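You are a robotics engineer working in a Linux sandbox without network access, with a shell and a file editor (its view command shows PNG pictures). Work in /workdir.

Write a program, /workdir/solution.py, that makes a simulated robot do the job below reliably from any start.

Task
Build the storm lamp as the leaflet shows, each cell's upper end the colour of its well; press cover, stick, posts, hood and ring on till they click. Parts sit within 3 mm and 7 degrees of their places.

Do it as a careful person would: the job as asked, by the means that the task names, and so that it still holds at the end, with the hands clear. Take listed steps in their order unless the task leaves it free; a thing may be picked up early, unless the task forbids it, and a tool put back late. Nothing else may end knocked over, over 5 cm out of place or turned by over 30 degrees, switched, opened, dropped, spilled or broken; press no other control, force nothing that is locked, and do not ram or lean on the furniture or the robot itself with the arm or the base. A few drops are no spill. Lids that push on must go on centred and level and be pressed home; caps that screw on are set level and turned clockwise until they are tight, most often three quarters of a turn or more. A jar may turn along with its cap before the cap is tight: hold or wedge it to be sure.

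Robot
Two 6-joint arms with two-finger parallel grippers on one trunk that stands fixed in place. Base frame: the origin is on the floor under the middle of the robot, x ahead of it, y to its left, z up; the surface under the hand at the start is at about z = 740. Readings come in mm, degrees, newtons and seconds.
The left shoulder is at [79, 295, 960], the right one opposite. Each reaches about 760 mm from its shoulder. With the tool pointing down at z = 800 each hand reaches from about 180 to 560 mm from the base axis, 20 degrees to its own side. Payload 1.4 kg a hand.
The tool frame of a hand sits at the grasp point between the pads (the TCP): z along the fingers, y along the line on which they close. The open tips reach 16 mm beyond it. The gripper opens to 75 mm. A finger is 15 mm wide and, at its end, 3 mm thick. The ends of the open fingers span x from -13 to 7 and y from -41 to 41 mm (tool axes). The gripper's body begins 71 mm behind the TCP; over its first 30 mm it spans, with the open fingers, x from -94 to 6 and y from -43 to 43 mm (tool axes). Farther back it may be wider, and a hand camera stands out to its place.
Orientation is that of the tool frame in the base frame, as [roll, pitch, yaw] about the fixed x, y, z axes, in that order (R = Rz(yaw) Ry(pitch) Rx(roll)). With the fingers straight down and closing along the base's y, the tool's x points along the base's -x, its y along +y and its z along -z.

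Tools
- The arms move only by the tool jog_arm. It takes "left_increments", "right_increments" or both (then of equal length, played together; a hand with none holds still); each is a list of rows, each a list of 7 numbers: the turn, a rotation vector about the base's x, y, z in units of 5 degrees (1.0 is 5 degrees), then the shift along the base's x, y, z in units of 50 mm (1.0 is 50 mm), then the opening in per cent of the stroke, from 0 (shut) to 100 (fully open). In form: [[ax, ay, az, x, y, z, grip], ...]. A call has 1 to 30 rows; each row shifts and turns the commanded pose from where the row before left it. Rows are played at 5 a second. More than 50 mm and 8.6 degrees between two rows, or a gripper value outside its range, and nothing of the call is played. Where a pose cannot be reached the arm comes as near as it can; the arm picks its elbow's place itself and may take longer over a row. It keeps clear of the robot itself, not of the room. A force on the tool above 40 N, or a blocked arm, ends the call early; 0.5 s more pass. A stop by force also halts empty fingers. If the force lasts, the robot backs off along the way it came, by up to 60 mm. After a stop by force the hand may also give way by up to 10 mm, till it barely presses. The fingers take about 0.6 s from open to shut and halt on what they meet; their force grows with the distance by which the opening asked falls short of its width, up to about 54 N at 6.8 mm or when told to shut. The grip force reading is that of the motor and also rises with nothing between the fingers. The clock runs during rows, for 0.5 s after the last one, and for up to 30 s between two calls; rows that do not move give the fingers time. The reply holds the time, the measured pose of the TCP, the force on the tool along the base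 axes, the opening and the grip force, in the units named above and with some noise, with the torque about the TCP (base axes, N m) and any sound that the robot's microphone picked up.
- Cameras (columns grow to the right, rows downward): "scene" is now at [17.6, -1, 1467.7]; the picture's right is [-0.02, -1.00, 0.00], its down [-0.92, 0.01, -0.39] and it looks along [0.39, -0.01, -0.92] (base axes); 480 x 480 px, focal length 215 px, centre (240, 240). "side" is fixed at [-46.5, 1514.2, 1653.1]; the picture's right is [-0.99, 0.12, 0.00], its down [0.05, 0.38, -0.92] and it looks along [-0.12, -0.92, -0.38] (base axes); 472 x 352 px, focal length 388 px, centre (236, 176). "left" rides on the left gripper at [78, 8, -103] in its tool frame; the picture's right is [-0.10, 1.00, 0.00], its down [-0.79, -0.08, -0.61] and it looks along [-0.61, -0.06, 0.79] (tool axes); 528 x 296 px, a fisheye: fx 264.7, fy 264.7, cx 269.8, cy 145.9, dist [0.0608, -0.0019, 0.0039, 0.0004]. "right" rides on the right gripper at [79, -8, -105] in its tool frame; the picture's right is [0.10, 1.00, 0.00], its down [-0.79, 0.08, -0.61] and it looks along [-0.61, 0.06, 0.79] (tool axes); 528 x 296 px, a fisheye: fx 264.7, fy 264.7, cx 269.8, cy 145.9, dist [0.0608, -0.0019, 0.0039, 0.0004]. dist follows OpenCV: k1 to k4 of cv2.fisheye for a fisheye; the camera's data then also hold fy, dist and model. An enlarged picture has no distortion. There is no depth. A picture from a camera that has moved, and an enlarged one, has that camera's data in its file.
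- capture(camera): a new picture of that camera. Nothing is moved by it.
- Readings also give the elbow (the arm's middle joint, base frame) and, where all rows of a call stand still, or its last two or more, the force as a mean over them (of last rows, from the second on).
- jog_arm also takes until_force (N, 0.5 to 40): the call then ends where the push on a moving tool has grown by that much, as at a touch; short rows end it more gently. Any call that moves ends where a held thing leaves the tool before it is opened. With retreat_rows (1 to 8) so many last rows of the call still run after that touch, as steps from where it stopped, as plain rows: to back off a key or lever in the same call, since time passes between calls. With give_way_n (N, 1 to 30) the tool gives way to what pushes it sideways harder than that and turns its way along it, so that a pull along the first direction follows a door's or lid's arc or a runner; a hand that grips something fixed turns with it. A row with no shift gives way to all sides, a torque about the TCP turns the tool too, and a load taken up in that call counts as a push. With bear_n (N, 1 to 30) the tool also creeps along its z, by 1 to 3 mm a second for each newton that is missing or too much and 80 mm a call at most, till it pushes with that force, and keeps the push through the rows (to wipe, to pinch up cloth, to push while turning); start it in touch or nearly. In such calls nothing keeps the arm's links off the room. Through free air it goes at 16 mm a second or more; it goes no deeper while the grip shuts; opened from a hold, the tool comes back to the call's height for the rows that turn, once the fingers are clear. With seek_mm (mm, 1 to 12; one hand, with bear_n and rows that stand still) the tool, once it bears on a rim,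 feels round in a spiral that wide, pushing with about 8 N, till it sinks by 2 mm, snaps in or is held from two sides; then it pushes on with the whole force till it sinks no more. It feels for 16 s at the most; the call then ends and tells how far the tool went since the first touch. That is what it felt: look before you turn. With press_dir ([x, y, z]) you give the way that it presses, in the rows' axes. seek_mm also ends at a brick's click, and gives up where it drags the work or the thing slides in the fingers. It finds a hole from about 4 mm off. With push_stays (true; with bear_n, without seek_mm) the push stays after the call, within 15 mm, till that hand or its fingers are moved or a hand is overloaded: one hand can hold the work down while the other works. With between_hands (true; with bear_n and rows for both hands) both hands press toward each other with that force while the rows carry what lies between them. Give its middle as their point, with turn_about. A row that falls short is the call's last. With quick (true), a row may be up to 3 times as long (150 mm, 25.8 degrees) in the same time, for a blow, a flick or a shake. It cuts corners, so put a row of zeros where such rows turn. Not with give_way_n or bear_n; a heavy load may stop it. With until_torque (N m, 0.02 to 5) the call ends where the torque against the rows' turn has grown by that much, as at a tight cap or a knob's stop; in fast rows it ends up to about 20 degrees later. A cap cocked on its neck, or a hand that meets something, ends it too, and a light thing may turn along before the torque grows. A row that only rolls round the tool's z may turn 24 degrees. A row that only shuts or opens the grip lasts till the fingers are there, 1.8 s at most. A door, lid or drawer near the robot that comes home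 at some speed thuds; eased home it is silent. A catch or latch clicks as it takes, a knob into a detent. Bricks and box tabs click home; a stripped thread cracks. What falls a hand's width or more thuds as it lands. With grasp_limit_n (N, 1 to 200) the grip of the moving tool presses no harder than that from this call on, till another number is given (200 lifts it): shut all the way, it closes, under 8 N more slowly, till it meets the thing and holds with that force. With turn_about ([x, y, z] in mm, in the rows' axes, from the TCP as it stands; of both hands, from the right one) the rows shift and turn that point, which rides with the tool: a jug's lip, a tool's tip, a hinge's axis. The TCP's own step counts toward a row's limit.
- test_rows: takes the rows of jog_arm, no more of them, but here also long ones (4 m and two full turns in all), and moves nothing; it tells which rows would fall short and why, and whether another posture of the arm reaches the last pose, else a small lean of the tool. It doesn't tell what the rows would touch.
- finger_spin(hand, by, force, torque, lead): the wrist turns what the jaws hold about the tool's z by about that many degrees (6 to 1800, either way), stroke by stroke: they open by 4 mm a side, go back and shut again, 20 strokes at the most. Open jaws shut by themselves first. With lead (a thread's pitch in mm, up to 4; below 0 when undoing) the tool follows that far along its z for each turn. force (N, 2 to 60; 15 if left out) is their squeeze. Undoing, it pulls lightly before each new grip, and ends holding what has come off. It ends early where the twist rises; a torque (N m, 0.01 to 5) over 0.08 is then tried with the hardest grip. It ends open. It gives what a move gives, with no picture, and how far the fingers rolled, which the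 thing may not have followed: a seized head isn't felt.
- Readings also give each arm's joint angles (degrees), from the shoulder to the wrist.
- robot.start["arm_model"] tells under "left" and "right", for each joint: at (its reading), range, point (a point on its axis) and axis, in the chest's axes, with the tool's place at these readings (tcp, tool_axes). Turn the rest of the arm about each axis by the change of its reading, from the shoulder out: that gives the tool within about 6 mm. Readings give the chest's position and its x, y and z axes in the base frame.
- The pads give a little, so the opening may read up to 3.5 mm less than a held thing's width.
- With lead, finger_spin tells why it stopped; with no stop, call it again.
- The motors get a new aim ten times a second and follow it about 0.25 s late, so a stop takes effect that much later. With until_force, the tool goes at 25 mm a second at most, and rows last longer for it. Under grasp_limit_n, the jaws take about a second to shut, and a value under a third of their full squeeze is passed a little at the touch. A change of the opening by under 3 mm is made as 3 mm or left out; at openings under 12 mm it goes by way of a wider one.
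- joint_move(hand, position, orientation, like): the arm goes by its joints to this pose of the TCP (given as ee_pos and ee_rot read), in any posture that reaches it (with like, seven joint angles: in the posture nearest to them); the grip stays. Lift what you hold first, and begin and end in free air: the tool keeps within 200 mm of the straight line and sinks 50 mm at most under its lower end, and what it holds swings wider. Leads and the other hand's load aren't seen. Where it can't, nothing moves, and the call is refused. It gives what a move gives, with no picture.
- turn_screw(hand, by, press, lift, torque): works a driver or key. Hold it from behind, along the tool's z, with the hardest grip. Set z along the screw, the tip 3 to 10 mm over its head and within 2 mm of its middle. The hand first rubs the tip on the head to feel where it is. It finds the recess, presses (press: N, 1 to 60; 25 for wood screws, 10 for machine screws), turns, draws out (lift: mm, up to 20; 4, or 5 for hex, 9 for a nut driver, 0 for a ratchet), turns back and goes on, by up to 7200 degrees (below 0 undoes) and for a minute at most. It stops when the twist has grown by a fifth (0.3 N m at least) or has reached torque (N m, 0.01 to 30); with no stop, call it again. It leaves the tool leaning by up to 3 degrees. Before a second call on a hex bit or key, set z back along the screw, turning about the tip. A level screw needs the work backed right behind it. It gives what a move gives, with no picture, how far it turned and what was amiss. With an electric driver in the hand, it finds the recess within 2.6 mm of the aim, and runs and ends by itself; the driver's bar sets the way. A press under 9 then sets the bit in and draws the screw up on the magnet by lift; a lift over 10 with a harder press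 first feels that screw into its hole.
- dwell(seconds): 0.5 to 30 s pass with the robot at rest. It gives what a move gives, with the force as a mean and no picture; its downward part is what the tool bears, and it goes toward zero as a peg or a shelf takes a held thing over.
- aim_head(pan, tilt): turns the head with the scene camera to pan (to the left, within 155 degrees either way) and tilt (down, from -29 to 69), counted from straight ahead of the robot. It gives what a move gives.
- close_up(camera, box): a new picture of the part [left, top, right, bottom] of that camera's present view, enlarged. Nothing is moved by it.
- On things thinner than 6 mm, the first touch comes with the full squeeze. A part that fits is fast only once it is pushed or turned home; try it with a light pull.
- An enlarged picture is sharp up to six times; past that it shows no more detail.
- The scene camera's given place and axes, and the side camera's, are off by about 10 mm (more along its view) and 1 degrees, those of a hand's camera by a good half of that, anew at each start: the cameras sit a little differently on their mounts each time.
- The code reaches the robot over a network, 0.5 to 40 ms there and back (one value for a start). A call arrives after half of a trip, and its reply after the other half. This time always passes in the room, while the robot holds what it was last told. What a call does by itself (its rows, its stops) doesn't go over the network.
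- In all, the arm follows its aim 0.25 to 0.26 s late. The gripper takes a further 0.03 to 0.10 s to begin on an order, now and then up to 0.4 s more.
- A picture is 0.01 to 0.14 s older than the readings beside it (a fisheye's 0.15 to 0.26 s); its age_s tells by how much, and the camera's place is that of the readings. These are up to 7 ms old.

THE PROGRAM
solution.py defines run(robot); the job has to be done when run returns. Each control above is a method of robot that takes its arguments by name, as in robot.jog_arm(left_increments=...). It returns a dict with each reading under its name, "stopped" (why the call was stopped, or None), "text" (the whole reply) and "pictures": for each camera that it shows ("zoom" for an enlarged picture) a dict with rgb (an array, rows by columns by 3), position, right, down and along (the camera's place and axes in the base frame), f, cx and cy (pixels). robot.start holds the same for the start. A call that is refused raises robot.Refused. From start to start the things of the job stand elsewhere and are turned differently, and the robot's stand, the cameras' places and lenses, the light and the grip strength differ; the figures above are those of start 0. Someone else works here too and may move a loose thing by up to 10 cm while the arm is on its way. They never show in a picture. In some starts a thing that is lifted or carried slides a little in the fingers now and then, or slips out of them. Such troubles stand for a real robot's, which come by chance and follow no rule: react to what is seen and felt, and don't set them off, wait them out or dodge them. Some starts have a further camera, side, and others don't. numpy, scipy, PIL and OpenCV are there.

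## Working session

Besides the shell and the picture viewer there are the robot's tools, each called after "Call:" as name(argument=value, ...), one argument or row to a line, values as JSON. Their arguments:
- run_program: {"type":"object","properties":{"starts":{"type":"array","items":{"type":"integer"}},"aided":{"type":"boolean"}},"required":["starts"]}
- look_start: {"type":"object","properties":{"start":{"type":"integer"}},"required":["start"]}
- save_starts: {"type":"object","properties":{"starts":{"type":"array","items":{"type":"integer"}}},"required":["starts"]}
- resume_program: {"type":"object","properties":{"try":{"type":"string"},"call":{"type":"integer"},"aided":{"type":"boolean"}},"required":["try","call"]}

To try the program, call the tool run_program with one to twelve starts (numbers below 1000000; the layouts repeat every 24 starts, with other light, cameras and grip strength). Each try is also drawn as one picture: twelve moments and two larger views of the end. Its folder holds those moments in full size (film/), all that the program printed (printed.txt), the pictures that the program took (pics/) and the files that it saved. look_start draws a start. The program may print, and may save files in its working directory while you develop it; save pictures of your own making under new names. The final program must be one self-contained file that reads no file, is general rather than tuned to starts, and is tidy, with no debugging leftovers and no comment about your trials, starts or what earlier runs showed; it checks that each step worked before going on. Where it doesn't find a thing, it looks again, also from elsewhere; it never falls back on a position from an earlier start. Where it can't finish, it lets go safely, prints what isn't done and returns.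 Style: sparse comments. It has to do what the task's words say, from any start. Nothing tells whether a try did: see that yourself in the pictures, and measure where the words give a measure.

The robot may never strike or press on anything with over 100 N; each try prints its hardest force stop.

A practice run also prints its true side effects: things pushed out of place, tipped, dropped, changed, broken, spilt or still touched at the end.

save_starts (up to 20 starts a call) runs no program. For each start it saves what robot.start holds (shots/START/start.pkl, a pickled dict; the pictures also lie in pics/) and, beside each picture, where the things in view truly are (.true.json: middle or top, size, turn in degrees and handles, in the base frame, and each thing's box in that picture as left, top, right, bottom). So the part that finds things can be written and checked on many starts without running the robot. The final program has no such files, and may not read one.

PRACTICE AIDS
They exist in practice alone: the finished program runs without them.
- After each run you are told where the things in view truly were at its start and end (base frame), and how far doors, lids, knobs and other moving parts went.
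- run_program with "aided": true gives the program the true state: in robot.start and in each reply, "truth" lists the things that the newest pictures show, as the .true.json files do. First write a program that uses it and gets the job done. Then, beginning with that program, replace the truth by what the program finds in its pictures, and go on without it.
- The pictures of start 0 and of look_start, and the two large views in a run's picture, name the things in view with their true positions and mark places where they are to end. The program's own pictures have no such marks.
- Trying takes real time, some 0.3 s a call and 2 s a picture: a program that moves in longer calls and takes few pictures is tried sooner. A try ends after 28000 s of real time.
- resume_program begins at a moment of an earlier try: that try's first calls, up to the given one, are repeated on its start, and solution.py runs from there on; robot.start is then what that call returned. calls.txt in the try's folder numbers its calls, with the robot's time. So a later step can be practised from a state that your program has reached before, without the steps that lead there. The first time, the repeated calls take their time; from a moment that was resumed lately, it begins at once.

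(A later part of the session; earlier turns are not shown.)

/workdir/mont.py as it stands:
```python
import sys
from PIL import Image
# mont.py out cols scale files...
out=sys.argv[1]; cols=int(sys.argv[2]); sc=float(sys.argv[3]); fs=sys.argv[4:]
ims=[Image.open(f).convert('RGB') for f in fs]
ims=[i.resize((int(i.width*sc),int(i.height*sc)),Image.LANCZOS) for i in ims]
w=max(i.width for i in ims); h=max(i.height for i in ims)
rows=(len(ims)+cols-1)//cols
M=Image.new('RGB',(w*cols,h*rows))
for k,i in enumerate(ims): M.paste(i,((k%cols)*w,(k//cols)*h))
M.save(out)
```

View /workdir/runs/043_start67/film.png

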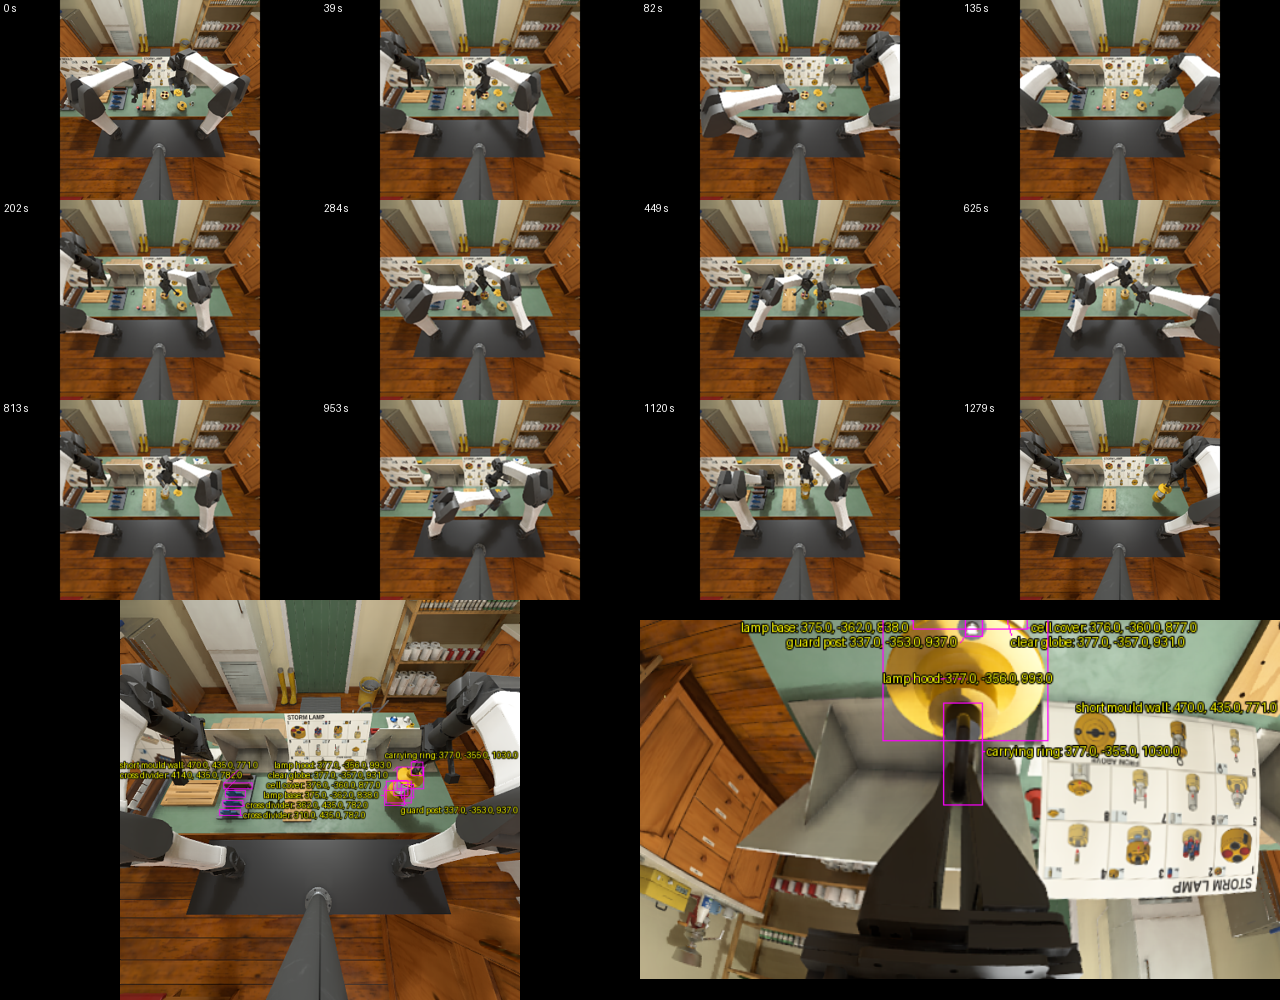

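View /workdir/runs/043_start70/film.png

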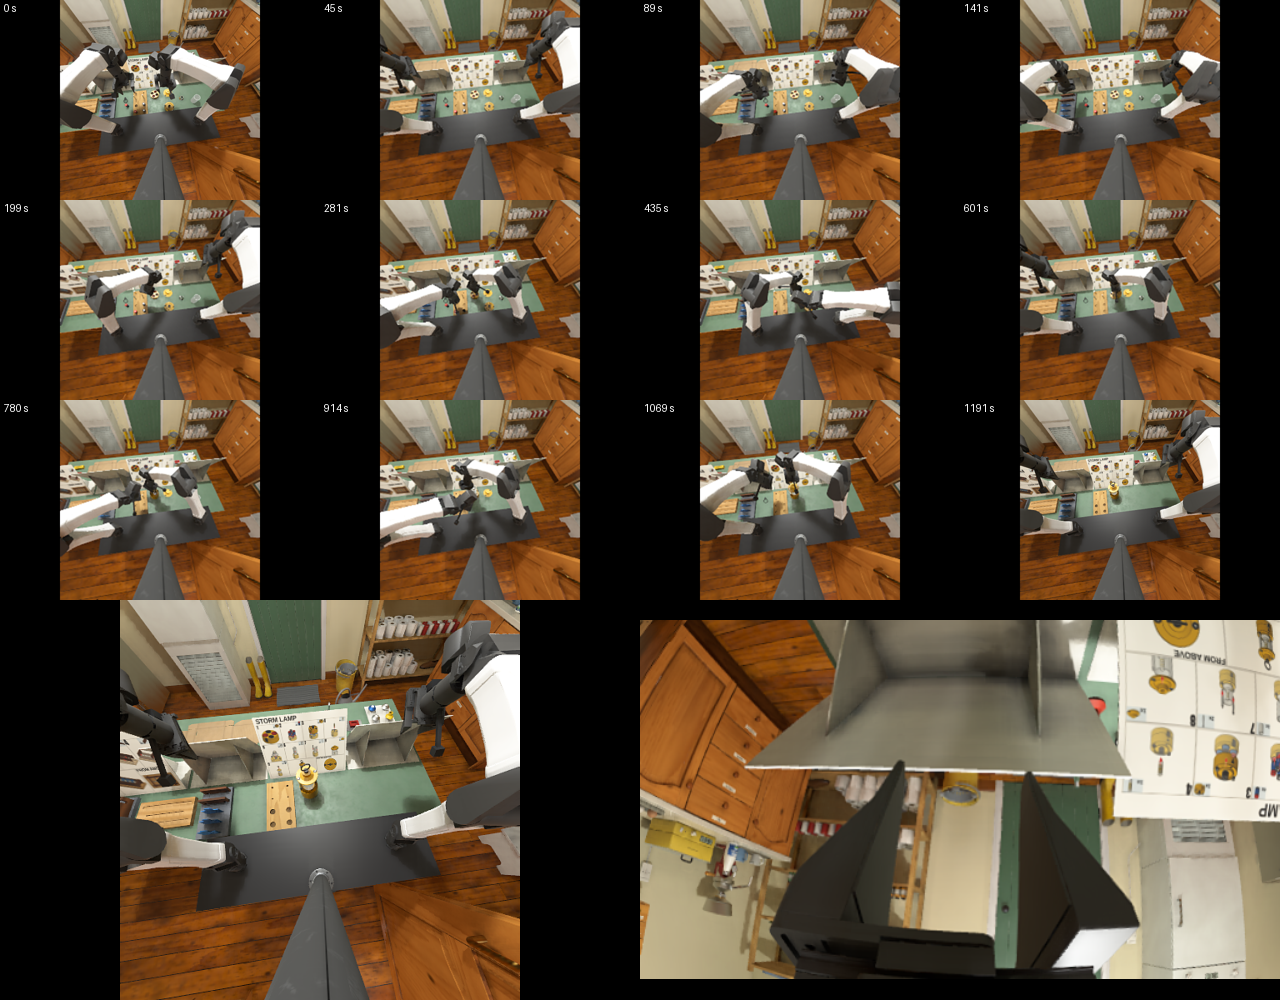

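```bash
cd /workdir; tail -32 runs/043_start67/calls.txt; ls runs/043_start67/pics | grep png | tail -16; ls runs/043_start67 runs/043_start67/film
```

```text
767 1219.3 s close_up
768 1221.0 s jog_arm
769 1225.2 s jog_arm
770 1225.2 s close_up
771 1225.5 s close_up
772 1225.8 s test_rows
773 1231.6 s jog_arm
774 1231.9 s test_rows
775 1238.4 s jog_arm
776 1240.3 s jog_arm
777 1242.1 s jog_arm
778 1242.1 s close_up
779 1242.4 s close_up
780 1244.5 s jog_arm
781 1246.2 s jog_arm
782 1249.0 s jog_arm
783 1249.0 s close_up
784 1249.2 s close_up
785 1251.2 s jog_arm
786 1253.3 s jog_arm
787 1255.1 s jog_arm
788 1256.8 s jog_arm
789 1259.0 s jog_arm
790 1261.0 s jog_arm
791 1263.9 s jog_arm
792 1264.0 s close_up
793 1264.6 s close_up
794 1265.3 s test_rows
795 1270.4 s jog_arm
796 1273.6 s jog_arm
797 1273.6 s test_rows
798 1278.8 s jog_arm
810_zoom.png
811_zoom.png
813_zoom.png
814_zoom.png
816_zoom.png
817_zoom.png
822_zoom.png
823_zoom.png
826_zoom.png
827_zoom.png
835_zoom.png
836_zoom.png
840_zoom.png
841_zoom.png
849_zoom.png
850_zoom.png
runs/043_start67:
calls.txt
film
film.png
pics
printed.txt
solution.py

runs/043_start67/film:
00_0s.png
01_39s.png
02_82s.png
03_135s.png
04_202s.png
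05_284s.png
06_449s.png
07_625s.png
08_813s.png
09_953s.png
10_1120s.png
11_1279s.png
```

```bash
cd /workdir && sed -n '740,768p' runs/043_start67/calls.txt | tr '\n' ';'; python mont.py pics/a.png 4 0.6 runs/043_start67/pics/{816,817,822,823,826,827,835,836,840,841,849,850}_zoom.png
```

```text
740 1176.5 s jog_arm;741 1179.6 s jog_arm;742 1179.7 s close_up;743 1179.8 s close_up;744 1182.1 s jog_arm;745 1183.7 s jog_arm;746 1188.0 s jog_arm;747 1188.5 s test_rows;748 1195.1 s jog_arm;749 1197.0 s jog_arm;750 1197.1 s test_rows;751 1203.7 s jog_arm;752 1204.8 s jog_arm;753 1204.8 s close_up;754 1205.1 s close_up;755 1205.4 s close_up;756 1208.0 s jog_arm;757 1208.0 s close_up;758 1208.2 s close_up;759 1211.0 s jog_arm;760 1211.0 s close_up;761 1211.3 s close_up;762 1213.3 s jog_arm;763 1215.0 s jog_arm;764 1216.7 s jog_arm;765 1218.9 s jog_arm;766 1218.9 s close_up;767 1219.3 s close_up;768 1221.0 s jog_arm;
```

View /workdir/pics/a.png

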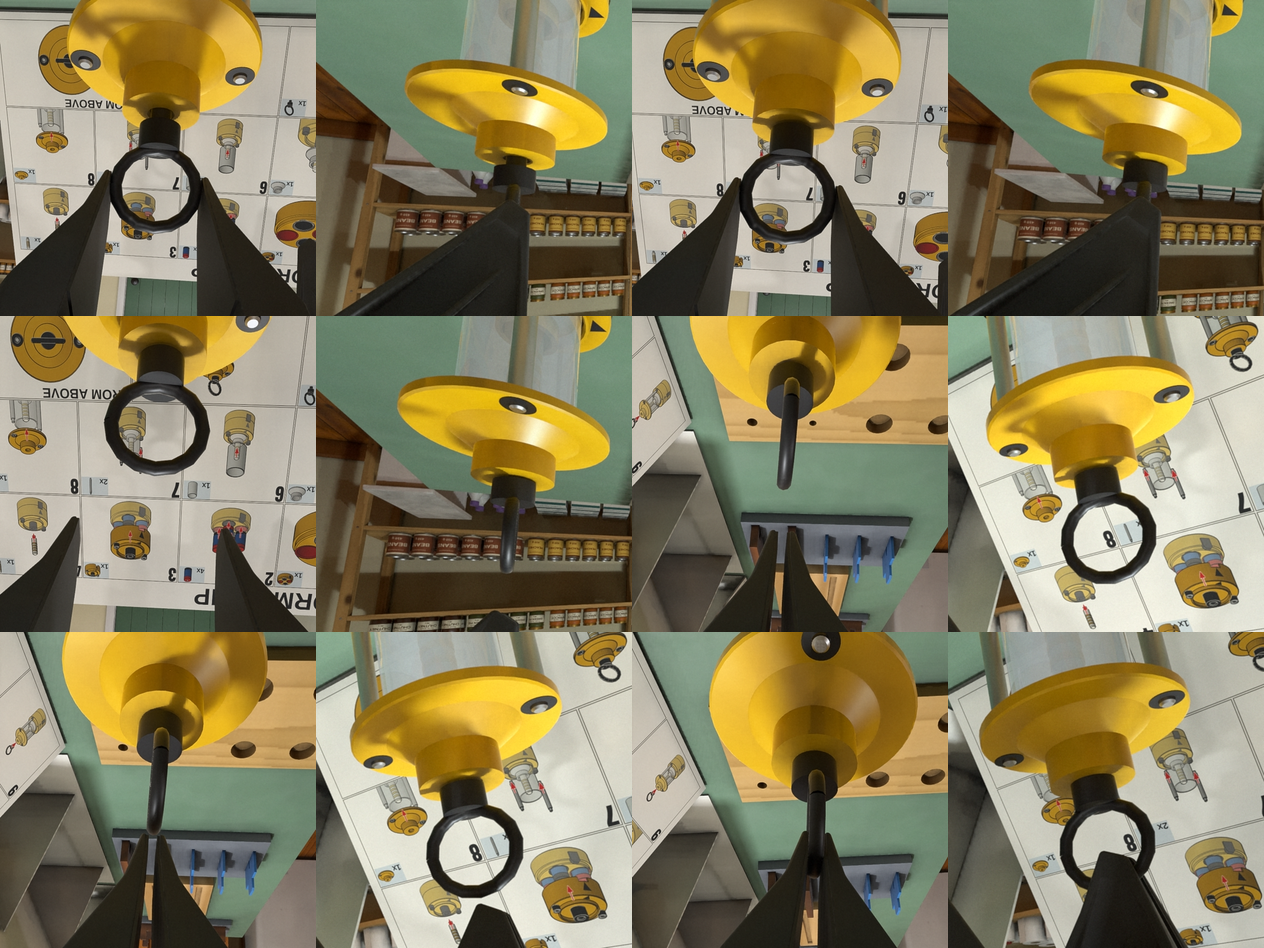

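```bash
cd /workdir; cat src/k_lamp.py
```

```text
# ---------------------------------------------------------------- the lamp

class Builder(Hands):
    """Putting the parts in and pressing them home."""

    def __init__(self, robot):
        super().__init__(robot)
        self.todo, self.astray, self.helpers = [], [], []

    def host(self, part):
        return self.get(SEATS[part.kind][0])[0]

    def lamp(self):
        """The lamp's root, then what is built onto it and is not shut in."""
        built = [self.root]
        for part in built:
            built += [one for one in self.parts if one.parent is part and one.kind != "base"]
        return built

    def seat(self, part):
        return self.host(part).place() @ part.seat

    def off(self, part):
        return gap(self.seat(part), part.place())

    def watch(self, arm, part):
        """See the lamp and a part together, from the working hand and from the other one; whether each shows."""
        host, hosts, others, own = self.host(part), [], [0], [0]
        self.root.loosen([0.3, 0.3, 0.05, 0.05, 0.05, 0.3])
        if part is arm.load:
            part.loosen([0.3, 0.15, 0.3, 0.2, 0.5, 0.3], in_fingers(part))
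        for eye in [arm] + self.helpers:
            ends = np.array([part.middle(), apply(host.place(), top_of(host.kind) * 0.7 * UP)])
            pic = self.picture(eye, ends.mean(0), 55 + norm(ends[0] - ends[1]) / 2)
            score = self.sense(pic, host)
            hosts += [score] * (score is not None)
            if score is None or score > 0.15:
                others += [self.sense(pic, one) or 0 for one in self.lamp() if one not in (host, part)]
            own.append(self.sense(pic, part) or 0)
        self.say("  off", self.off(part), arm.force)
        return max(hosts or others) > 0.2, max(own) > 0.18

    def aim(self, arm, height, x=0, y=0):
        """The tool's pose that holds its part this high over the seat."""
        return self.seat(arm.load) @ at(x, y, height) @ inv(arm.load.T)

    def line_up(self, arm, height, rough=1, aside=(0, 0)):
        part = arm.load
        slack = rough * np.array([0.6, 0.6, 1.6, 0.9, 0.9, 0.8 if part.kind in ("cover", "hood") else 2])
        for _ in range(4):
            lamp_seen, part_seen = self.watch(arm, part)
            if not lamp_seen:
                raise Astray(self.root)
            if not part_seen:
                self.check_hold(arm, self.helpers)
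            if arm.trim(self.aim(arm, height, *aside), part.T[:3, 3], slack) == 0 or rough > 1:
                break

    def touched(self, arm, part):
        """Look again after a contact that may have shifted the lamp or the part; its height over the seat."""
        self.root.loosen([0.7, 0.7, 0, 0, 0, 0.7])
        part.loosen([0.5, 0.1, 1, 0.3, 1, 0.3], in_fingers(part) if part is arm.load else at())
        self.watch(arm, part)
        return self.off(part)[2]

    def sink(self, arm, height, slack, aside=(0, 0)):
        """Lower the part to a height, and work it to and fro where it sticks."""
        part = arm.load
        arm.move(self.aim(arm, height - 1, *aside), 2, learn=False)
        if self.touched(arm, part) < height + slack:
            return True
        self.say("stuck at", height)
        turns = np.radians(np.arange(0, 721, 60))
        path = [self.aim(arm, height - 1, r * np.cos(a), r * np.sin(a)) for a, r in zip(turns, 1.5 * np.sin(turns / 4))]
        arm.drive(arm.posture(np.array(path)), push=(-3 * UP, part.T[:3, 3]))
        arm.relax()
        return self.touched(arm, part) < height + slack

    def press(self, arm, part, G, point, most):
        """Press down, harder and harder, till it snaps or the tool at G on the part has sunk past the seat."""
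        snaps = arm.snaps
        for force in range(6, most + 1, 6):
            height = gap(self.seat(part), arm.place() @ inv(G))[2]
            if arm.snaps > snaps or height < -5:
                break
            here = arm.posture(self.seat(part) @ at(z=height - 1) @ G)
            text = arm.drive([here] * 3, push=(-force * UP, point))
            self.say("press", force, gap(self.seat(part), arm.place() @ inv(G)), arm.force, text)
        arm.relax()

    def call_helper(self, arm, part, later):
        """Have the other hand's camera look at the seat from the side."""
        host, mouth = self.host(part), SEATS[part.kind][2]
        marks = [apply(self.seat(part), [0, 0, mouth + z]) for z in (0, 20, 40)]
        marks += [apply(host.place(), [x, y, top_of(host.kind) * 0.7]) for x, y in WELLS * np.array(1.7)]
        if part.kind == "hood":
            marks += [apply(self.seat(part), [x, 0, -10]) for x in (-POST_X, POST_X)]
        across = self.seat(part)[:3, 3] - arm.camera.place()[:3, 3]
        self.helpers = [self.other(arm)] * self.view(self.other(arm), marks, 200, across, [arm.posture(later)])

    def put_in(self, arm):
        part, kind = arm.load, arm.load.kind
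        mouth, rest, high = SEATS[kind][2:]
        self.travel(arm, arm.posture(self.aim(arm, high)), arm.posture(self.aim(arm, 0)))
        self.call_helper(arm, part, self.aim(arm, 0))
        self.check_hold(arm, self.helpers)
        self.root.loosen([1, 1, 0, 0, 0, 1])
        self.line_up(arm, high, 2)
        if high - mouth > 60:
            arm.move(self.aim(arm, mouth + 32), 4)
            self.line_up(arm, mouth + 32, 1.5)
        snaps, aside = arm.snaps, np.zeros(2)
        for attempt in range(6):
            arm.move(self.aim(arm, mouth + 4, *aside), 4)
            self.line_up(arm, mouth + 4, aside=aside)
            if self.sink(arm, max(rest, mouth - 7), 1.8, aside) and (mouth - 7 < rest or self.sink(arm, rest, 6)):
                break
            aside = np.clip(0.7 * (aside - self.off(part)[:2]), -3, 3) + self.random.normal(0, 0.2 * attempt, 2)
        else:
            raise Trouble("the %s does not go in" % kind)
        if kind in CLICKS and (arm.snaps == snaps or self.off(part)[2] > 1.5):
            self.press(arm, part, inv(part.T), part.T[:3, 3], 36)
            self.touched(arm, part)
        part.clicked = arm.snaps > snaps
        self.release(arm, self.host(part))

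    def push_home(self, part):
        """Press on the top of a part with the fingertips."""
        kind, options = part.kind, []
        opening = 15 if kind in ("cover", "hood") else 3
        for arm, lean in itertools.product(self.arms, LEANS):
            axes = [hand_axes(yaw, lean) for yaw in ((0, 180) if kind == "ring" else YAWS)]
            tip = TIPS.mean(0) + [np.clip(lean / 2, -4, 4), 0, 0]
            group = [pose(R, (top_of(kind) + 1) * UP - R @ tip) for R in axes]
            cost = self.costs(arm, self.seat(part) @ np.array(group), 35 * UP, opening, self.obstacles(part), True)
            options.append((cost.min() + (lean / 15) ** 2, arm, group[cost.argmin()], tip))
        cost, arm, G, tip = min(options, key=lambda option: option[0])
        if cost == np.inf:
            raise Trouble("the top of the %s is out of reach" % kind)
        arm.opening = opening
        self.travel(arm, arm.posture(lifted(part.place() @ G, 25)), arm.posture(part.place() @ G))
        self.call_helper(arm, part, part.place() @ G)
        for height in (25, 5):
            arm.move(lifted(part.place() @ G, height), 4)
            if not all(self.watch(arm, part)):
                raise Astray(part)
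            arm.trim(lifted(part.place() @ G, height), tip, [0.7, 0.7, 2, 2, 2, 3], 3)
        snaps = arm.snaps
        arm.move(lifted(part.place() @ G, -2), 2, learn=False)
        self.press(arm, part, G, tip, 42 if kind in CLICKS else 12)
        part.clicked = arm.snaps > snaps or part.pushed
        part.pushed = True
        self.back_off(arm, 25)
        return arm

    def is_home(self, arm, part):
        """Whether a part that has been let go sits in its seat; raises where it is not even near."""
        self.root.loosen([1, 1, 0, 0, 0, 1])
        part.loosen([0.3, 0.3, 3, 1, 1, 1])
        if not all(self.watch(arm, part)):
            part.loosen([2, 2, 6, 4, 4, 4])
            points = [apply(self.seat(part), [0, 0, z]) for z in (SEATS[part.kind][2], top_of(part.kind))]
            if not any(min(self.sense(pic, one) or 0 for one in (self.host(part), part)) > 0.18
                       for pic in self.close_looks(points, 60)):
                raise Astray(part)
        middle = pose(p=part.shape.middle)
        off = gap(self.seat(part) @ middle, part.place() @ middle)
        self.say("left at", off, part.clicked)
        if norm(off[:2]) > 2.6 or norm(off[3:5]) > 6 or part.kind in KEYED and abs(off[5]) > 5:
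            part.attach(None)
            return False
        return off[2] < 2.2 and (part.clicked or part.kind not in CLICKS)

    def bring(self, part, seats):
        """Take a part up, unless it is in hand, and put it into one of its seats."""
        if part.kind not in KEYED:
            seats = [seat @ at(yaw=yaw) for seat in seats for yaw in YAWS]
        job = [self.host(part).place() @ seat for seat in seats], SEATS[part.kind][4], part.kind in CLICKS
        part.clicked = part.pushed = False
        if part.parent is None:
            if part.kind not in TOPPLES or lies(part.kind, part.place()):
                self.relay(part, lambda T: self.plan(part, T, *job)[0])
            cost, arm, G, which = self.plan(part, part.place(), *job)
            self.say("plan", part.kind, cost, arm and arm.side, arm and np.degrees(np.arccos(-(part.place() @ G)[2, 2])))
            if arm is None and self.attempt % 3 == 1:
                raise Astray(part)
            if arm is None:
                raise Trouble("the %s cannot be brought to its place" % part.kind)
            part.seat = seats[which]
            self.pick(arm, part, G)
        elif not part.sideways:
            costs = self.carrying(part.parent, part, inv(part.T), *job)
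            part.seat = seats[costs.argmin()] if costs.min() < np.inf else part.seat
        if part.sideways:
            part.seat = seats[self.hand_over(part.parent, *job)]
        arm = part.parent
        self.put_in(arm)
        return arm

    def agreement(self, pic, yaw):
        """How well the lamp suits a picture if it is turned by yaw."""
        root, others = self.root.place(pic.arm.camera) @ at(yaw=yaw), self.scenery(pic.arm.camera, *self.parts)
        built = [(part.shape, root @ part.place(self.root)) for part in self.lamp()]
        return sum(search(pic, shape, [T], 3, others + [one for one in built if one[1] is not T])[0][0]
                   for shape, T in built) - abs(yaw) / 2500

    def find_lamp(self):
        """Look for the lamp by its topmost broad part, and move all of it there."""
        lamp, before = self.lamp(), self.root.place()
        top = max((part for part in lamp if part.kind in BROAD), key=lambda part: part.middle()[2])
        if len(lamp) == 1 and top.kind == "base":
            return self.find(top)
        T = top.place()
        for spot, pic in self.explore(T[:2, 3] + [(0, 0), (60, 60), (-60, -60), (60, -60), (-60, 60)]):
            others = self.scenery(pic.arm.camera, *lamp, *self.get("base"))
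            for merit, _, S in self.sightings(pic, spot, top.kind, at(z=T[2, 3] - TABLE), others):
                if merit > 0.22:
                    self.stand(self.root, at(*(S - T)[:2, 3]) @ before, 6)
                    yaw = max(range(-42, 43, 3), key=lambda yaw: self.agreement(pic, yaw))
                    self.stand(self.root, self.root.place() @ at(yaw=yaw), 6)
                    if (self.sense(pic, top, 0.22) or 0) > 0.22:
                        return
            self.stand(self.root, before, 6)
        raise Trouble("the lamp is lost")

    def find_board(self):
        """Look for the board, and move what stands in it along."""
        board, = self.get("board")
        inside = [(part, part.place(board)) for part in self.parts
                  if part is not board and part.parent is None and self.over_board(part.T[:3, 3])]
        self.find(board)
        for part, T in inside:
            self.stand(part, board.place() @ T, 3)

    def recover(self):
        """Draw the hands back, find what has gone astray, and now and then set a part down to take it anew."""
        for arm in self.arms:
            if arm.load is None and arm.opening == 0:
                arm.grip(arm.width + 20)
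            if arm.place()[2, 3] < TABLE + 260:
                self.back_off(arm, 45)
        while self.astray:
            part = self.astray[0]
            if part is self.root:
                self.find_lamp()
            else:
                if part.place()[2, 3] < TABLE + 18 and self.over_board(part.place()[:3, 3]):
                    self.find_board()
                self.find(part)
            self.astray = [one for one in self.astray if one is not part]
        for arm in self.arms:
            if arm.load is not None:
                patience = 4 if arm.load.kind in TOPPLES and not arm.load.sideways else 2
                if arm.load.seat is None or self.attempt % patience == 0:
                    self.put_back(arm)

    def persist(self, work, failure):
        """Try a piece of work until it tells that it is done, setting things right in between."""
        trouble = None
        for self.attempt in range(8):
            try:
                if trouble:
                    self.recover()
                    trouble = None
                if work():
                    return
            except Exception as new:
                self.say("TROUBLE", str(new))
                trouble = new
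                self.astray += [new.part] if isinstance(new, Astray) else []
        raise Trouble("%s: %s" % (failure, trouble) if trouble else failure)

    def fit(self, part, seats):
        """Bring a part to one of its seats, or press it further, and tell whether it is home."""
        arm = self.push_home(part) if part.parent is self.host(part) else self.bring(part, seats)
        return self.is_home(arm, part)

    def make_way(self, part, height):
        """Move a late part, whose seat is this high over the base, out from behind the lamp that is to be."""
        seats = [self.root.place() @ at(z=height, yaw=yaw) for yaw in (0, 180)]

        def judge(T):
            self.furniture += [prism(self.root.place(), 0, 0, 0, 0, 54, 0, height - 14)]
            cost = self.plan(part, T, seats, SEATS[part.kind][4], True)[0]
            self.furniture.pop()
            return cost

        self.relay(part, judge)
        return True

    def steps(self):
        """The leaflet's order: each part with the seats that it may take."""
        cells = {kind: self.get(kind) for kind in CELLS}
        wells = sorted(zip(WELLS, self.wells), key=lambda well: well[1] == "R")
        steps = [(cells[CELLS[colour == "K"]].pop(), [(x, y, 0)]) for (x, y), colour in wells]
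        steps += [(self.get(kind)[0], [(0, 0, 0)]) for kind in ("cover", "stick", "reflector", "globe")]
        steps += [(post, [(x, 0, 0)]) for post, x in zip(self.get("post"), (POST_X, -POST_X))]
        steps += [(self.get(kind)[0], [(0, 0, 0), (0, 0, 180)]) for kind in ("hood", "ring")]
        return [(part, [at(x, y, SEATS[part.kind][1], yaw) for x, y, yaw in seats]) for part, seats in steps]

    def prepare(self):
        self.persist(self.survey, "the parts are not all found")
        self.chart()
        self.todo, height = self.steps(), SEATS["cover"][1]
        for part in self.get("hood") + self.get("ring"):
            height += SEATS[part.kind][1]
            self.persist(lambda: self.make_way(part, height), "the %s stands in the way" % part.kind)

    def build(self):
        while self.todo:
            part, seats = self.todo[0]
            self.mark("s%d" % (12 - len(self.todo)))
            self.persist(lambda: self.fit(part, seats), "the %s is not home" % part.kind)
            if part.kind == "cover":
                part.attach(None)
                self.root.attach(part)
                self.root = part
            self.todo.pop(0)
        self.mark("s12")

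    def withdraw(self):
        """Set down whatever is held, and take both hands away."""
        for arm in self.arms:
            for let_go in (self.put_back, self.put_back, self.lower, self.lower):
                with contextlib.suppress(Trouble, self.robot.Refused):
                    if arm.place()[2, 3] < TABLE + 260:
                        self.back_off(arm, 30)
                    if arm.load is not None:
                        let_go(arm)
                    self.park(arm)
                    break


def run(robot):
    job = Builder(robot)
    try:
        job.prepare()
        job.build()
        print("The lamp is built.")
    except Trouble as trouble:
        print("Not done: %s. Not fitted: %s." % (trouble, ", ".join(part.kind for part, _ in job.todo) or "all parts"))
    job.withdraw()
```

```bash
cd /workdir; cat src/j_job.py
```

```text
# ---------------------------------------------------------------- handling

PAD = np.array([0.5, 0, 10])
TIPS = np.array([[7, 0, TIP], [-4.7, 0, TIP]])
LEANS = (10, 0, 20, -10, 30, -20, 40, -30, 50)
ROLLS = (0, -8, 8, -16, 16, -24, 24)
YAWS = np.arange(0, 360, 15)
GAP, SIDE_GAP = 22, 14


def lifted(T, height):
    return at(z=height) @ T


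def top_of(kind):
    return max(piece[-1] for piece in BULK[kind])


def grasp(kind, yaw, lean):
    """The tool's pose in the frame of a part that it holds."""
    R = hand_axes(yaw, lean)
    return pose(R, (GRIPS[kind][1] + ((PAD - TIPS) @ R[2]).max()) * UP - R @ PAD)


def grasps(kind, yaws=YAWS):
    """Ways to hold an upright part, in groups: how unusual the lean is, and the poses."""
    if kind == "ring":
        return [(((lean - 8) / 20) ** 2 + (tilt / 20) ** 2,
                 [lifted(pose(turn([0, tilt, 0])), HOOP) @ lifted(grasp(kind, yaw, lean), -HOOP) for yaw in (90, 270)])
                for lean in LEANS for tilt in (0, -15, 15, -30, 30)]
    return [(((lean - 8) / 20) ** 2, [grasp(kind, yaw, lean) for yaw in yaws]) for lean in LEANS]


def side_grasps(kind, T):
    """Ways to take a part that lies at T, best by its lower half: how unusual each is, and the pose."""
    (_, height, width, along), middle = SIDES[kind], SHAPES[kind].middle[2]
    floor, heading = apply(T, middle * UP)[2] - height, np.degrees(np.arctan2(T[1, 2], T[0, 2]))
    places = [(0, along, 0, width)] + [(8, z, 0, width) for z in (middle, 2 * middle - 12, 14) if kind != "ring"]
    places += [(8, middle, 90, 2 * middle)] * (kind in CELLS)
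    for (odd, along, across, width), yaw, lean, roll in itertools.product(places, (0, 180), LEANS, ROLLS):
        corners = np.vstack([TIPS + [0, s * (width / 2 + SIDE_GAP / 2 + 3), 0] for s in (-1, 1)])
        R = turn([0, 0, heading + across]) @ turn([roll, 0, 0]) @ hand_axes(yaw, lean)
        tool = pose(R, apply(T, along * UP) - R @ (PAD - 4 * UP))
        lift = max(0, floor + 1.5 - apply(tool, corners)[:, 2].min())
        short = max(0, lift / -R[2, 2] - 4)
        if short < 2.6 and not (across and roll):
            odd += 4 * (kind == "ring" and yaw == 0)
            yield odd + ((lean - 8) / 25) ** 2 + (roll / 12) ** 2 + short ** 2, inv(T) @ tool @ at(z=lift / R[2, 2])


def endwise(G):
    return abs(G[2, 1]) > 0.8


def span_of(kind, T, G):
    return top_of(kind) if endwise(G) else SIDES[kind][2] if lies(kind, T) else GRIPS[kind][0]


def rise_of(kind, T):
    """How far over its grasp the open hand is clear of a part."""
    return SIDES[kind][2] / 2 + 32 if lies(kind, T) else top_of(kind) - GRIPS[kind][1] + 25


def way_to(kind, T):
    """From where a hand comes to a part."""
    return UP if lies(kind, T) else T[:3, 2]


def opening_for(kind, T, G):
    return min(STROKE, span_of(kind, T, G) + (SIDE_GAP if lies(kind, T) else GAP))


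def hand_at(G, opening):
    balls = hand_balls(opening)
    return apply(G, balls[:, :3]), balls[:, 3]


def in_fingers(part):
    return inv(part.T) @ pose(p=PAD)


class Hands(Finder):
    """Taking loose parts and setting them down."""

    def costs(self, arm, poses, way, opening, obstacles, pressed=False):
        """How awkward each pose is, with the straight way out from it; infinite where it cannot be had."""
        poses = np.array(poses)
        line = np.stack([poses] * 3, 1)
        line[..., :3, 3] += np.linspace(0, 1, 3)[:, None] * way[..., None, :]
        q = arm.posture(line)
        slack = arm.chain.slack(q).min(1)
        cost, ok = np.full(len(poses), np.inf), slack > 4
        if ok.any():
            q, poses = q[ok], poses[ok]
            room = self.clearance(arm, q, obstacles, hand_balls(opening)).min(1)
            cost[ok] = (np.maximum(0, 16 - slack[ok]) / 6) ** 2 + (np.maximum(0, 7 - room) / 3) ** 2
            cost[ok] += (q[:, 0, 5] / 80) ** 2
            cost[ok] += np.where(room < min(-0.5, 2 - self.attempt), np.inf, 0)
            cost[ok] += 8 * hidden_by_robot((poses @ arm.mount)[:, :3, 3], poses[:, :3, 3] - 20 * UP)
            if pressed:
                cost[ok] += [min(6, (norm(np.degrees(arm.chain.rates(one[0])[2, 3:])) / 50) ** 2) for one in q]
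        return cost + self.random.exponential(0.01 + 0.7 * self.attempt, len(cost))

    def carrying(self, arm, part, G, targets, high, pressed):
        """How awkward it is to bring a part in the grasp G down onto each target."""
        opening = GRIPS[part.kind][0] + 6
        return self.costs(arm, np.array(targets) @ G, high * UP, opening, self.obstacles(part), pressed)

    def takes(self, part, T):
        """The ways to take a part that rests at T, best first: cost, arm, grasp."""
        kind, lying, ways = part.kind, lies(part.kind, T), []
        options = side_grasps(kind, T) if lying else [(unusual, G) for unusual, group in grasps(kind) for G in group]
        way, obstacles = rise_of(kind, T) * way_to(kind, T), self.obstacles(part)
        for opening, group in itertools.groupby(options, lambda option: opening_for(kind, T, option[1])):
            unusual, group = zip(*group)
            tools = lifted(T, 5 * lying) @ np.array(group)
            for arm in self.arms:
                sights = np.linspace(apply(T, part.shape.middle), (tools @ arm.mount)[:, :3, 3], 10)[2:]
                screened = distances(sights, obstacles).min(0) < 0
                costs = unusual + self.costs(arm, tools, way, opening, obstacles) + 4 * screened
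                ways += [(cost, arm, G) for cost, G in zip(costs, group) if cost < np.inf]
        return sorted(ways, key=lambda way: way[0])

    def plan(self, part, T, *job):
        """The best way to take a part from T towards one of the job's targets: cost, arm, grasp, which target."""
        kind, best, takes = part.kind, (np.inf, None, None, None), self.takes(part, T)
        if lies(kind, T):
            passed = {arm: self.deliveries(self.other(arm), part, *job) for arm in self.arms}
        tried = set()
        for first, arm, G in takes:
            if first > best[0]:
                break
            if lies(kind, T):
                second, _, which = self.beside(kind, G, passed[arm], 1)[0]
            elif kind in KEYED or (arm, round(G[2, 2], 3), round(G[2, 0], 3)) not in tried:
                tried.add((arm, round(G[2, 2], 3), round(G[2, 0], 3)))
                costs = self.carrying(arm, part, G, *job)
                second, which = costs.min(), costs.argmin()
            else:
                continue
            best = min(best, (first + second, arm, G, which), key=lambda way: way[0])
        return best

    def deliveries(self, arm, part, *job):
        """The grasps in which an arm can bring a part that it is handed to a target: cost, grasp, which target."""
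        ways = []
        for unusual, group in grasps(part.kind, (90, 270)):
            for G in group:
                cost = self.carrying(arm, part, G, *job)
                ways.append((unusual + cost.min(), G, cost.argmin()))
        return sorted([way for way in ways if way[0] < np.inf], key=lambda way: way[0])

    def beside(self, kind, held, deliveries, count):
        """The best few of the deliveries that leave room for a hand that holds the part from the side."""
        giver = hand_at(held, span_of(kind, LYING[kind], held) + 8)
        width, best = GRIPS[kind][0], [(np.inf, None, None)] * count
        for cost, G, which in deliveries:
            if cost < best[-1][0]:
                room = min(apart(hand_at(G, opening), giver, 0) for opening in (width, width + GAP))
                cost += (max(0, 12 - room) / 3) ** 2 if room > 3 else np.inf
                best = sorted(best + [(cost, G, which)], key=lambda way: way[0])[:count]
        return best

    def meetings(self, giver, G):
        """Poses of a held part at which the other hand can take it in the grasp G, best first: cost, pose."""
        part, taker, side = giver.load, self.other(giver), np.sign(giver.parent.T[1, 3])
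        q = self.random.uniform([-80, -50, -30, -115, -60, -100], [10, 40, 55, -20, 60, 100], (40000, 6))
        q[:, 0] *= side
        T = giver.parent.T @ giver.chain.pose(q) @ part.T
        T = T[((T[:, :3, 3] > [230, -150, 850]) & (T[:, :3, 3] < [480, 150, 1100])).all(1)]
        T = T[taker.chain.slack(taker.posture(T @ G)) > 15][:400]
        tools, obstacles = (T @ inv(part.T), T @ G), self.obstacles()
        cost = (self.costs(giver, tools[0], -60 * tools[0][:, :3, 2], giver.span + 10, obstacles)
                + self.costs(taker, tools[1], 70 * T[:, :3, 2], STROKE, obstacles))
        q = giver.posture(tools[0]), taker.posture(tools[1])
        for arm, postures in zip((giver, taker), q):
            cost += (np.maximum(0, 35 - self.clearance(arm, postures, obstacles)) / 10) ** 2
            cost += ((postures[:, 3:5] - [-60, 0]) ** 2).sum(1) / 3000 + (T[:, 2, 3] - TABLE) / 250
        return [(cost[i], T[i]) for i in np.argsort(cost)[:40] if cost[i] < np.inf
                and apart(arm_balls(giver, q[0][i]), arm_balls(taker, q[1][i]), 30) > 0]

    def sites(self, arm, part, T, G):
        """Free places for a part, upright unless it lies at T, easiest first in the grasp G: cost, pose."""
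        radius, rest, obstacles = part.shape.radius, at(z=TABLE), self.obstacles(part)[1:]
        if lies(part.kind, T):
            radius, rest = part.shape.size, rest @ LYING[part.kind] @ at(yaw=np.degrees(np.arctan2(T[2, 0], T[2, 1])))
        points = self.random.uniform(self.area.min(0), self.area.max(0), (8000, 2))
        sides = ConvexHull(self.area).equations
        room = distances(np.c_[points, np.full(len(points), TABLE + 15)], obstacles)
        room = np.minimum(room, 30 - (points @ sides[:, :2].T + sides[:, 2]).max(1)) - radius
        points, tight = points[room > 0], (np.maximum(0, 30 - room[room > 0]) / 7) ** 2
        poses = np.array([at(*point, 0, self.random.uniform(0, 360)) @ rest for point in points]).reshape(-1, 4, 4)
        tight[arm.chain.slack(arm.posture(poses @ G)) < 8] = np.inf
        easy = np.argsort(tight)[:200]
        costs = tight[easy] + self.costs(arm, poses[easy] @ G, 40 * UP, opening_for(part.kind, T, G), obstacles)
        return [(costs[i], poses[easy[i]]) for i in np.argsort(costs)[:15] if costs[i] < np.inf]

    def pick(self, arm, part, G):
        kind, T = part.kind, part.place()
        part.sideways, rise, way = lies(kind, T), rise_of(kind, T), way_to(kind, T)
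        width, arm.opening = span_of(kind, T, G), opening_for(kind, T, G)

        def aim(height):
            return pose(p=height * way) @ part.place() @ G

        self.travel(arm, arm.posture(aim(rise)), arm.posture(aim(0)))
        self.check_neighbours(arm, part)
        for height in (rise, rise - 20, 0):
            if height < rise:
                arm.move(aim(height), learn=height > 0)
            part.loosen([1, 1, 0, 0, 0, 1], part.level())
            if not self.sees(arm, part, 18):
                raise Astray(part)
            arm.trim(aim(height), PAD, [1.5, 1.5, 4 if height else 1.2, 1.5, 1.5, 3], 3)
        part.origin = part.place()
        if not self.close_on(arm, part, width):
            raise Astray(part)
        arm.move(lifted(arm.place(), 36), 4)
        self.check_hold(arm)

    def close_on(self, arm, part, width):
        """Shut the fingers; where they hold the part, it has been drawn to their middle."""
        arm.grip(0, GRIPS[part.kind][2])
        self.say("width", arm.width)
        if not width - 3.6 < arm.width < width + 3:
            return False
        T = part.place(arm)
        pad = part.shape.middle if endwise(inv(T)) else apply(inv(T), PAD)[2] * UP
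        R = T[:3, :3]
        if not endwise(inv(T)) and width != GRIPS["ring"][0]:
            R = swing(T[:3, 2], T[:3, 2] * [1, 0, 1]) @ R
        T = pose(R, apply(T, pad) * [1, 0, 1] - R @ pad)
        part.put(arm, T, [1, 0.5, 1, 1, 2, 2], inv(T) @ pose(p=PAD))
        arm.load, arm.span = part, width
        return True

    def hand_over(self, giver, *job):
        """Pass a part held from the side to the other hand, which takes its top; returns the target that suits."""
        part, taker, width = giver.load, self.other(giver), GRIPS[giver.load.kind][0]
        rise, deliveries = rise_of(part.kind, at()), self.deliveries(taker, part, *job)
        ways = [(first + second, T, G, which) for first, G, which in self.beside(part.kind, inv(part.T), deliveries, 10)
                if G is not None for second, T in self.meetings(giver, G)[:2]]
        for cost, T, G, which in sorted(ways, key=lambda way: way[0])[:5]:
            self.say("plan", "pass", cost, taker.side, np.degrees(np.arccos(-G[2, 2])), T[:3, 3])
            self.travel(giver, giver.posture(T @ inv(part.T)))
            self.check_hold(giver)
            taker.opening = opening_for(part.kind, at(), G)
            path = self.plan_travel(taker, taker.posture(part.place() @ lifted(G, rise)))
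            if path is not None:
                break
        else:
            raise Trouble("the hands cannot meet")
        taker.drive(path)
        try:
            for height in (rise, rise - 25, 0):
                if height < rise:
                    taker.move(part.place() @ lifted(G, height), 4)
                seen = [self.look(eye, part.middle(), part.shape.size + 25, part, self.other(eye), least=0.2)[0]
                        for eye in (giver, taker)]
                if max(score or 0 for score in seen) < 0.22:
                    self.check_hold(giver, [taker])
                taker.trim(part.place() @ lifted(G, height), PAD, [1.5, 1.5, 1.5, 2, 2, 2], 3)
            if not self.close_on(taker, part, width):
                raise Trouble("the %s was not handed over" % part.kind)
        except Trouble:
            taker.grip(width + GAP)
            taker.move(part.place() @ lifted(G, rise), 4)
            raise
        giver.load, part.sideways = None, False
        giver.grip(giver.span + 8)
        giver.move(giver.place() @ at(z=-55), 4)
        return which

    def sees(self, arm, part, margin):
        score, = self.look(arm, part.middle(), part.shape.size + margin, part)
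        return score is not None and score > 0.15

    def check_neighbours(self, arm, part):
        """Someone may have moved a thing into the hand's way."""
        pic = self.picture(arm)
        for one in self.parts:
            if one is not part and one.parent is None and one.kind not in ("board", "post", "stick"):
                edges = Edges(pic, one.shape, one.place(arm.camera), self.scenery(arm.camera, one))
                if norm(one.T[:3, 3] - part.place()[:3, 3]) < 230 and edges.share > 0.6:
                    if (self.sense(pic, one, 0.3) or 0) < 0.18 and not self.sees(arm, one, 30):
                        raise Astray(one)

    def check_hold(self, arm, helpers=()):
        """See how the part sits in the fingers, where it may have slid."""
        part = arm.load
        for spread in (1, 4):
            part.loosen(spread * np.array([1, 0.2, 1.5, 0.5, 3, 2]), in_fingers(part))
            for eye in (arm, *helpers):
                score, = self.look(eye, part.middle(), part.shape.size + 10 * spread, part, least=0.22)
                if score is not None and score > 0.22:
                    return
        raise Trouble("the %s sits badly in the fingers" % part.kind)

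    def release(self, arm, parent):
        part, arm.load = arm.load, None
        part.attach(parent)
        part.loosen([0.7, 0.7, 1, 1, 1, 1])
        arm.grip(arm.span + 10)
        self.back_off(arm, rise_of(part.kind, part.place()) - 5)

    def back_off(self, arm, height):
        for share in (1, 0.6, 0.3):
            try:
                return arm.move(lifted(arm.place(), share * height), 4)
            except Astray:
                raise
            except Trouble:
                continue

    def set_down(self, arm, T):
        part = arm.load

        def aim(height):
            return lifted(T, height) @ inv(part.T)

        self.travel(arm, arm.posture(aim(36)), arm.posture(aim(0)))
        self.check_hold(arm)
        if self.over_board(T[:3, 3]):
            self.look(arm, T[:3, 3], 110, *self.get("board"))
            T = pose(T[:3, :3], min(self.sockets(part.kind), key=lambda p: norm(p - T[:3, 3]), default=T[:3, 3]))
        arm.move(aim(18), 4)
        arm.trim(aim(18), part.T[:3, 3], [0.8, 0.8, 3, 1, 1, 3], 3)
        arm.move(aim(-2), 3, learn=False)
        self.release(arm, None)
        self.stand(part, T, 3)
        if not self.sees(arm, part, 25):
            raise Astray(part)

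    def relay(self, part, judge):
        """Set a part down elsewhere if it is much easier to go on from there."""
        direct, takes = judge(part.place()), self.takes(part, part.place())
        if not takes or direct < takes[0][0] + 9:
            return
        take, arm, G = takes[0]
        ways = [(first / 2 + judge(T), T) for first, T in self.sites(arm, part, part.place(), G)]
        cost, T = min(ways, key=lambda way: way[0], default=(np.inf, None))
        self.say("relay", part.kind, direct, cost, T is not None and T[:3, 3])
        if take + cost < direct - 5:
            part.seat = None
            self.pick(arm, part, G)
            self.set_down(arm, T)

    def put_back(self, arm):
        """Set the held part down on a free place, or into its socket if it would topple."""
        part = arm.load
        self.park(self.other(arm))
        places = [T for _, T in self.sites(arm, part, part.origin if part.sideways else at(), inv(part.T))[:4]]
        for T in [part.origin] * (part.kind in TOPPLES and not lies(part.kind, part.origin)) + places:
            if self.plan_travel(arm, arm.posture(lifted(T, 36) @ inv(part.T))) is not None:
                return self.set_down(arm, T)
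        raise Trouble("no place for the %s" % part.kind)

    def lower(self, arm):
        """Let go of the held part on whatever is below it."""
        for _ in range(15):
            room = self.clearance(arm, arm.q, self.obstacles())
            if room < 3:
                break
            arm.move(lifted(arm.place(), -room), 4)
        self.release(arm, None)
```

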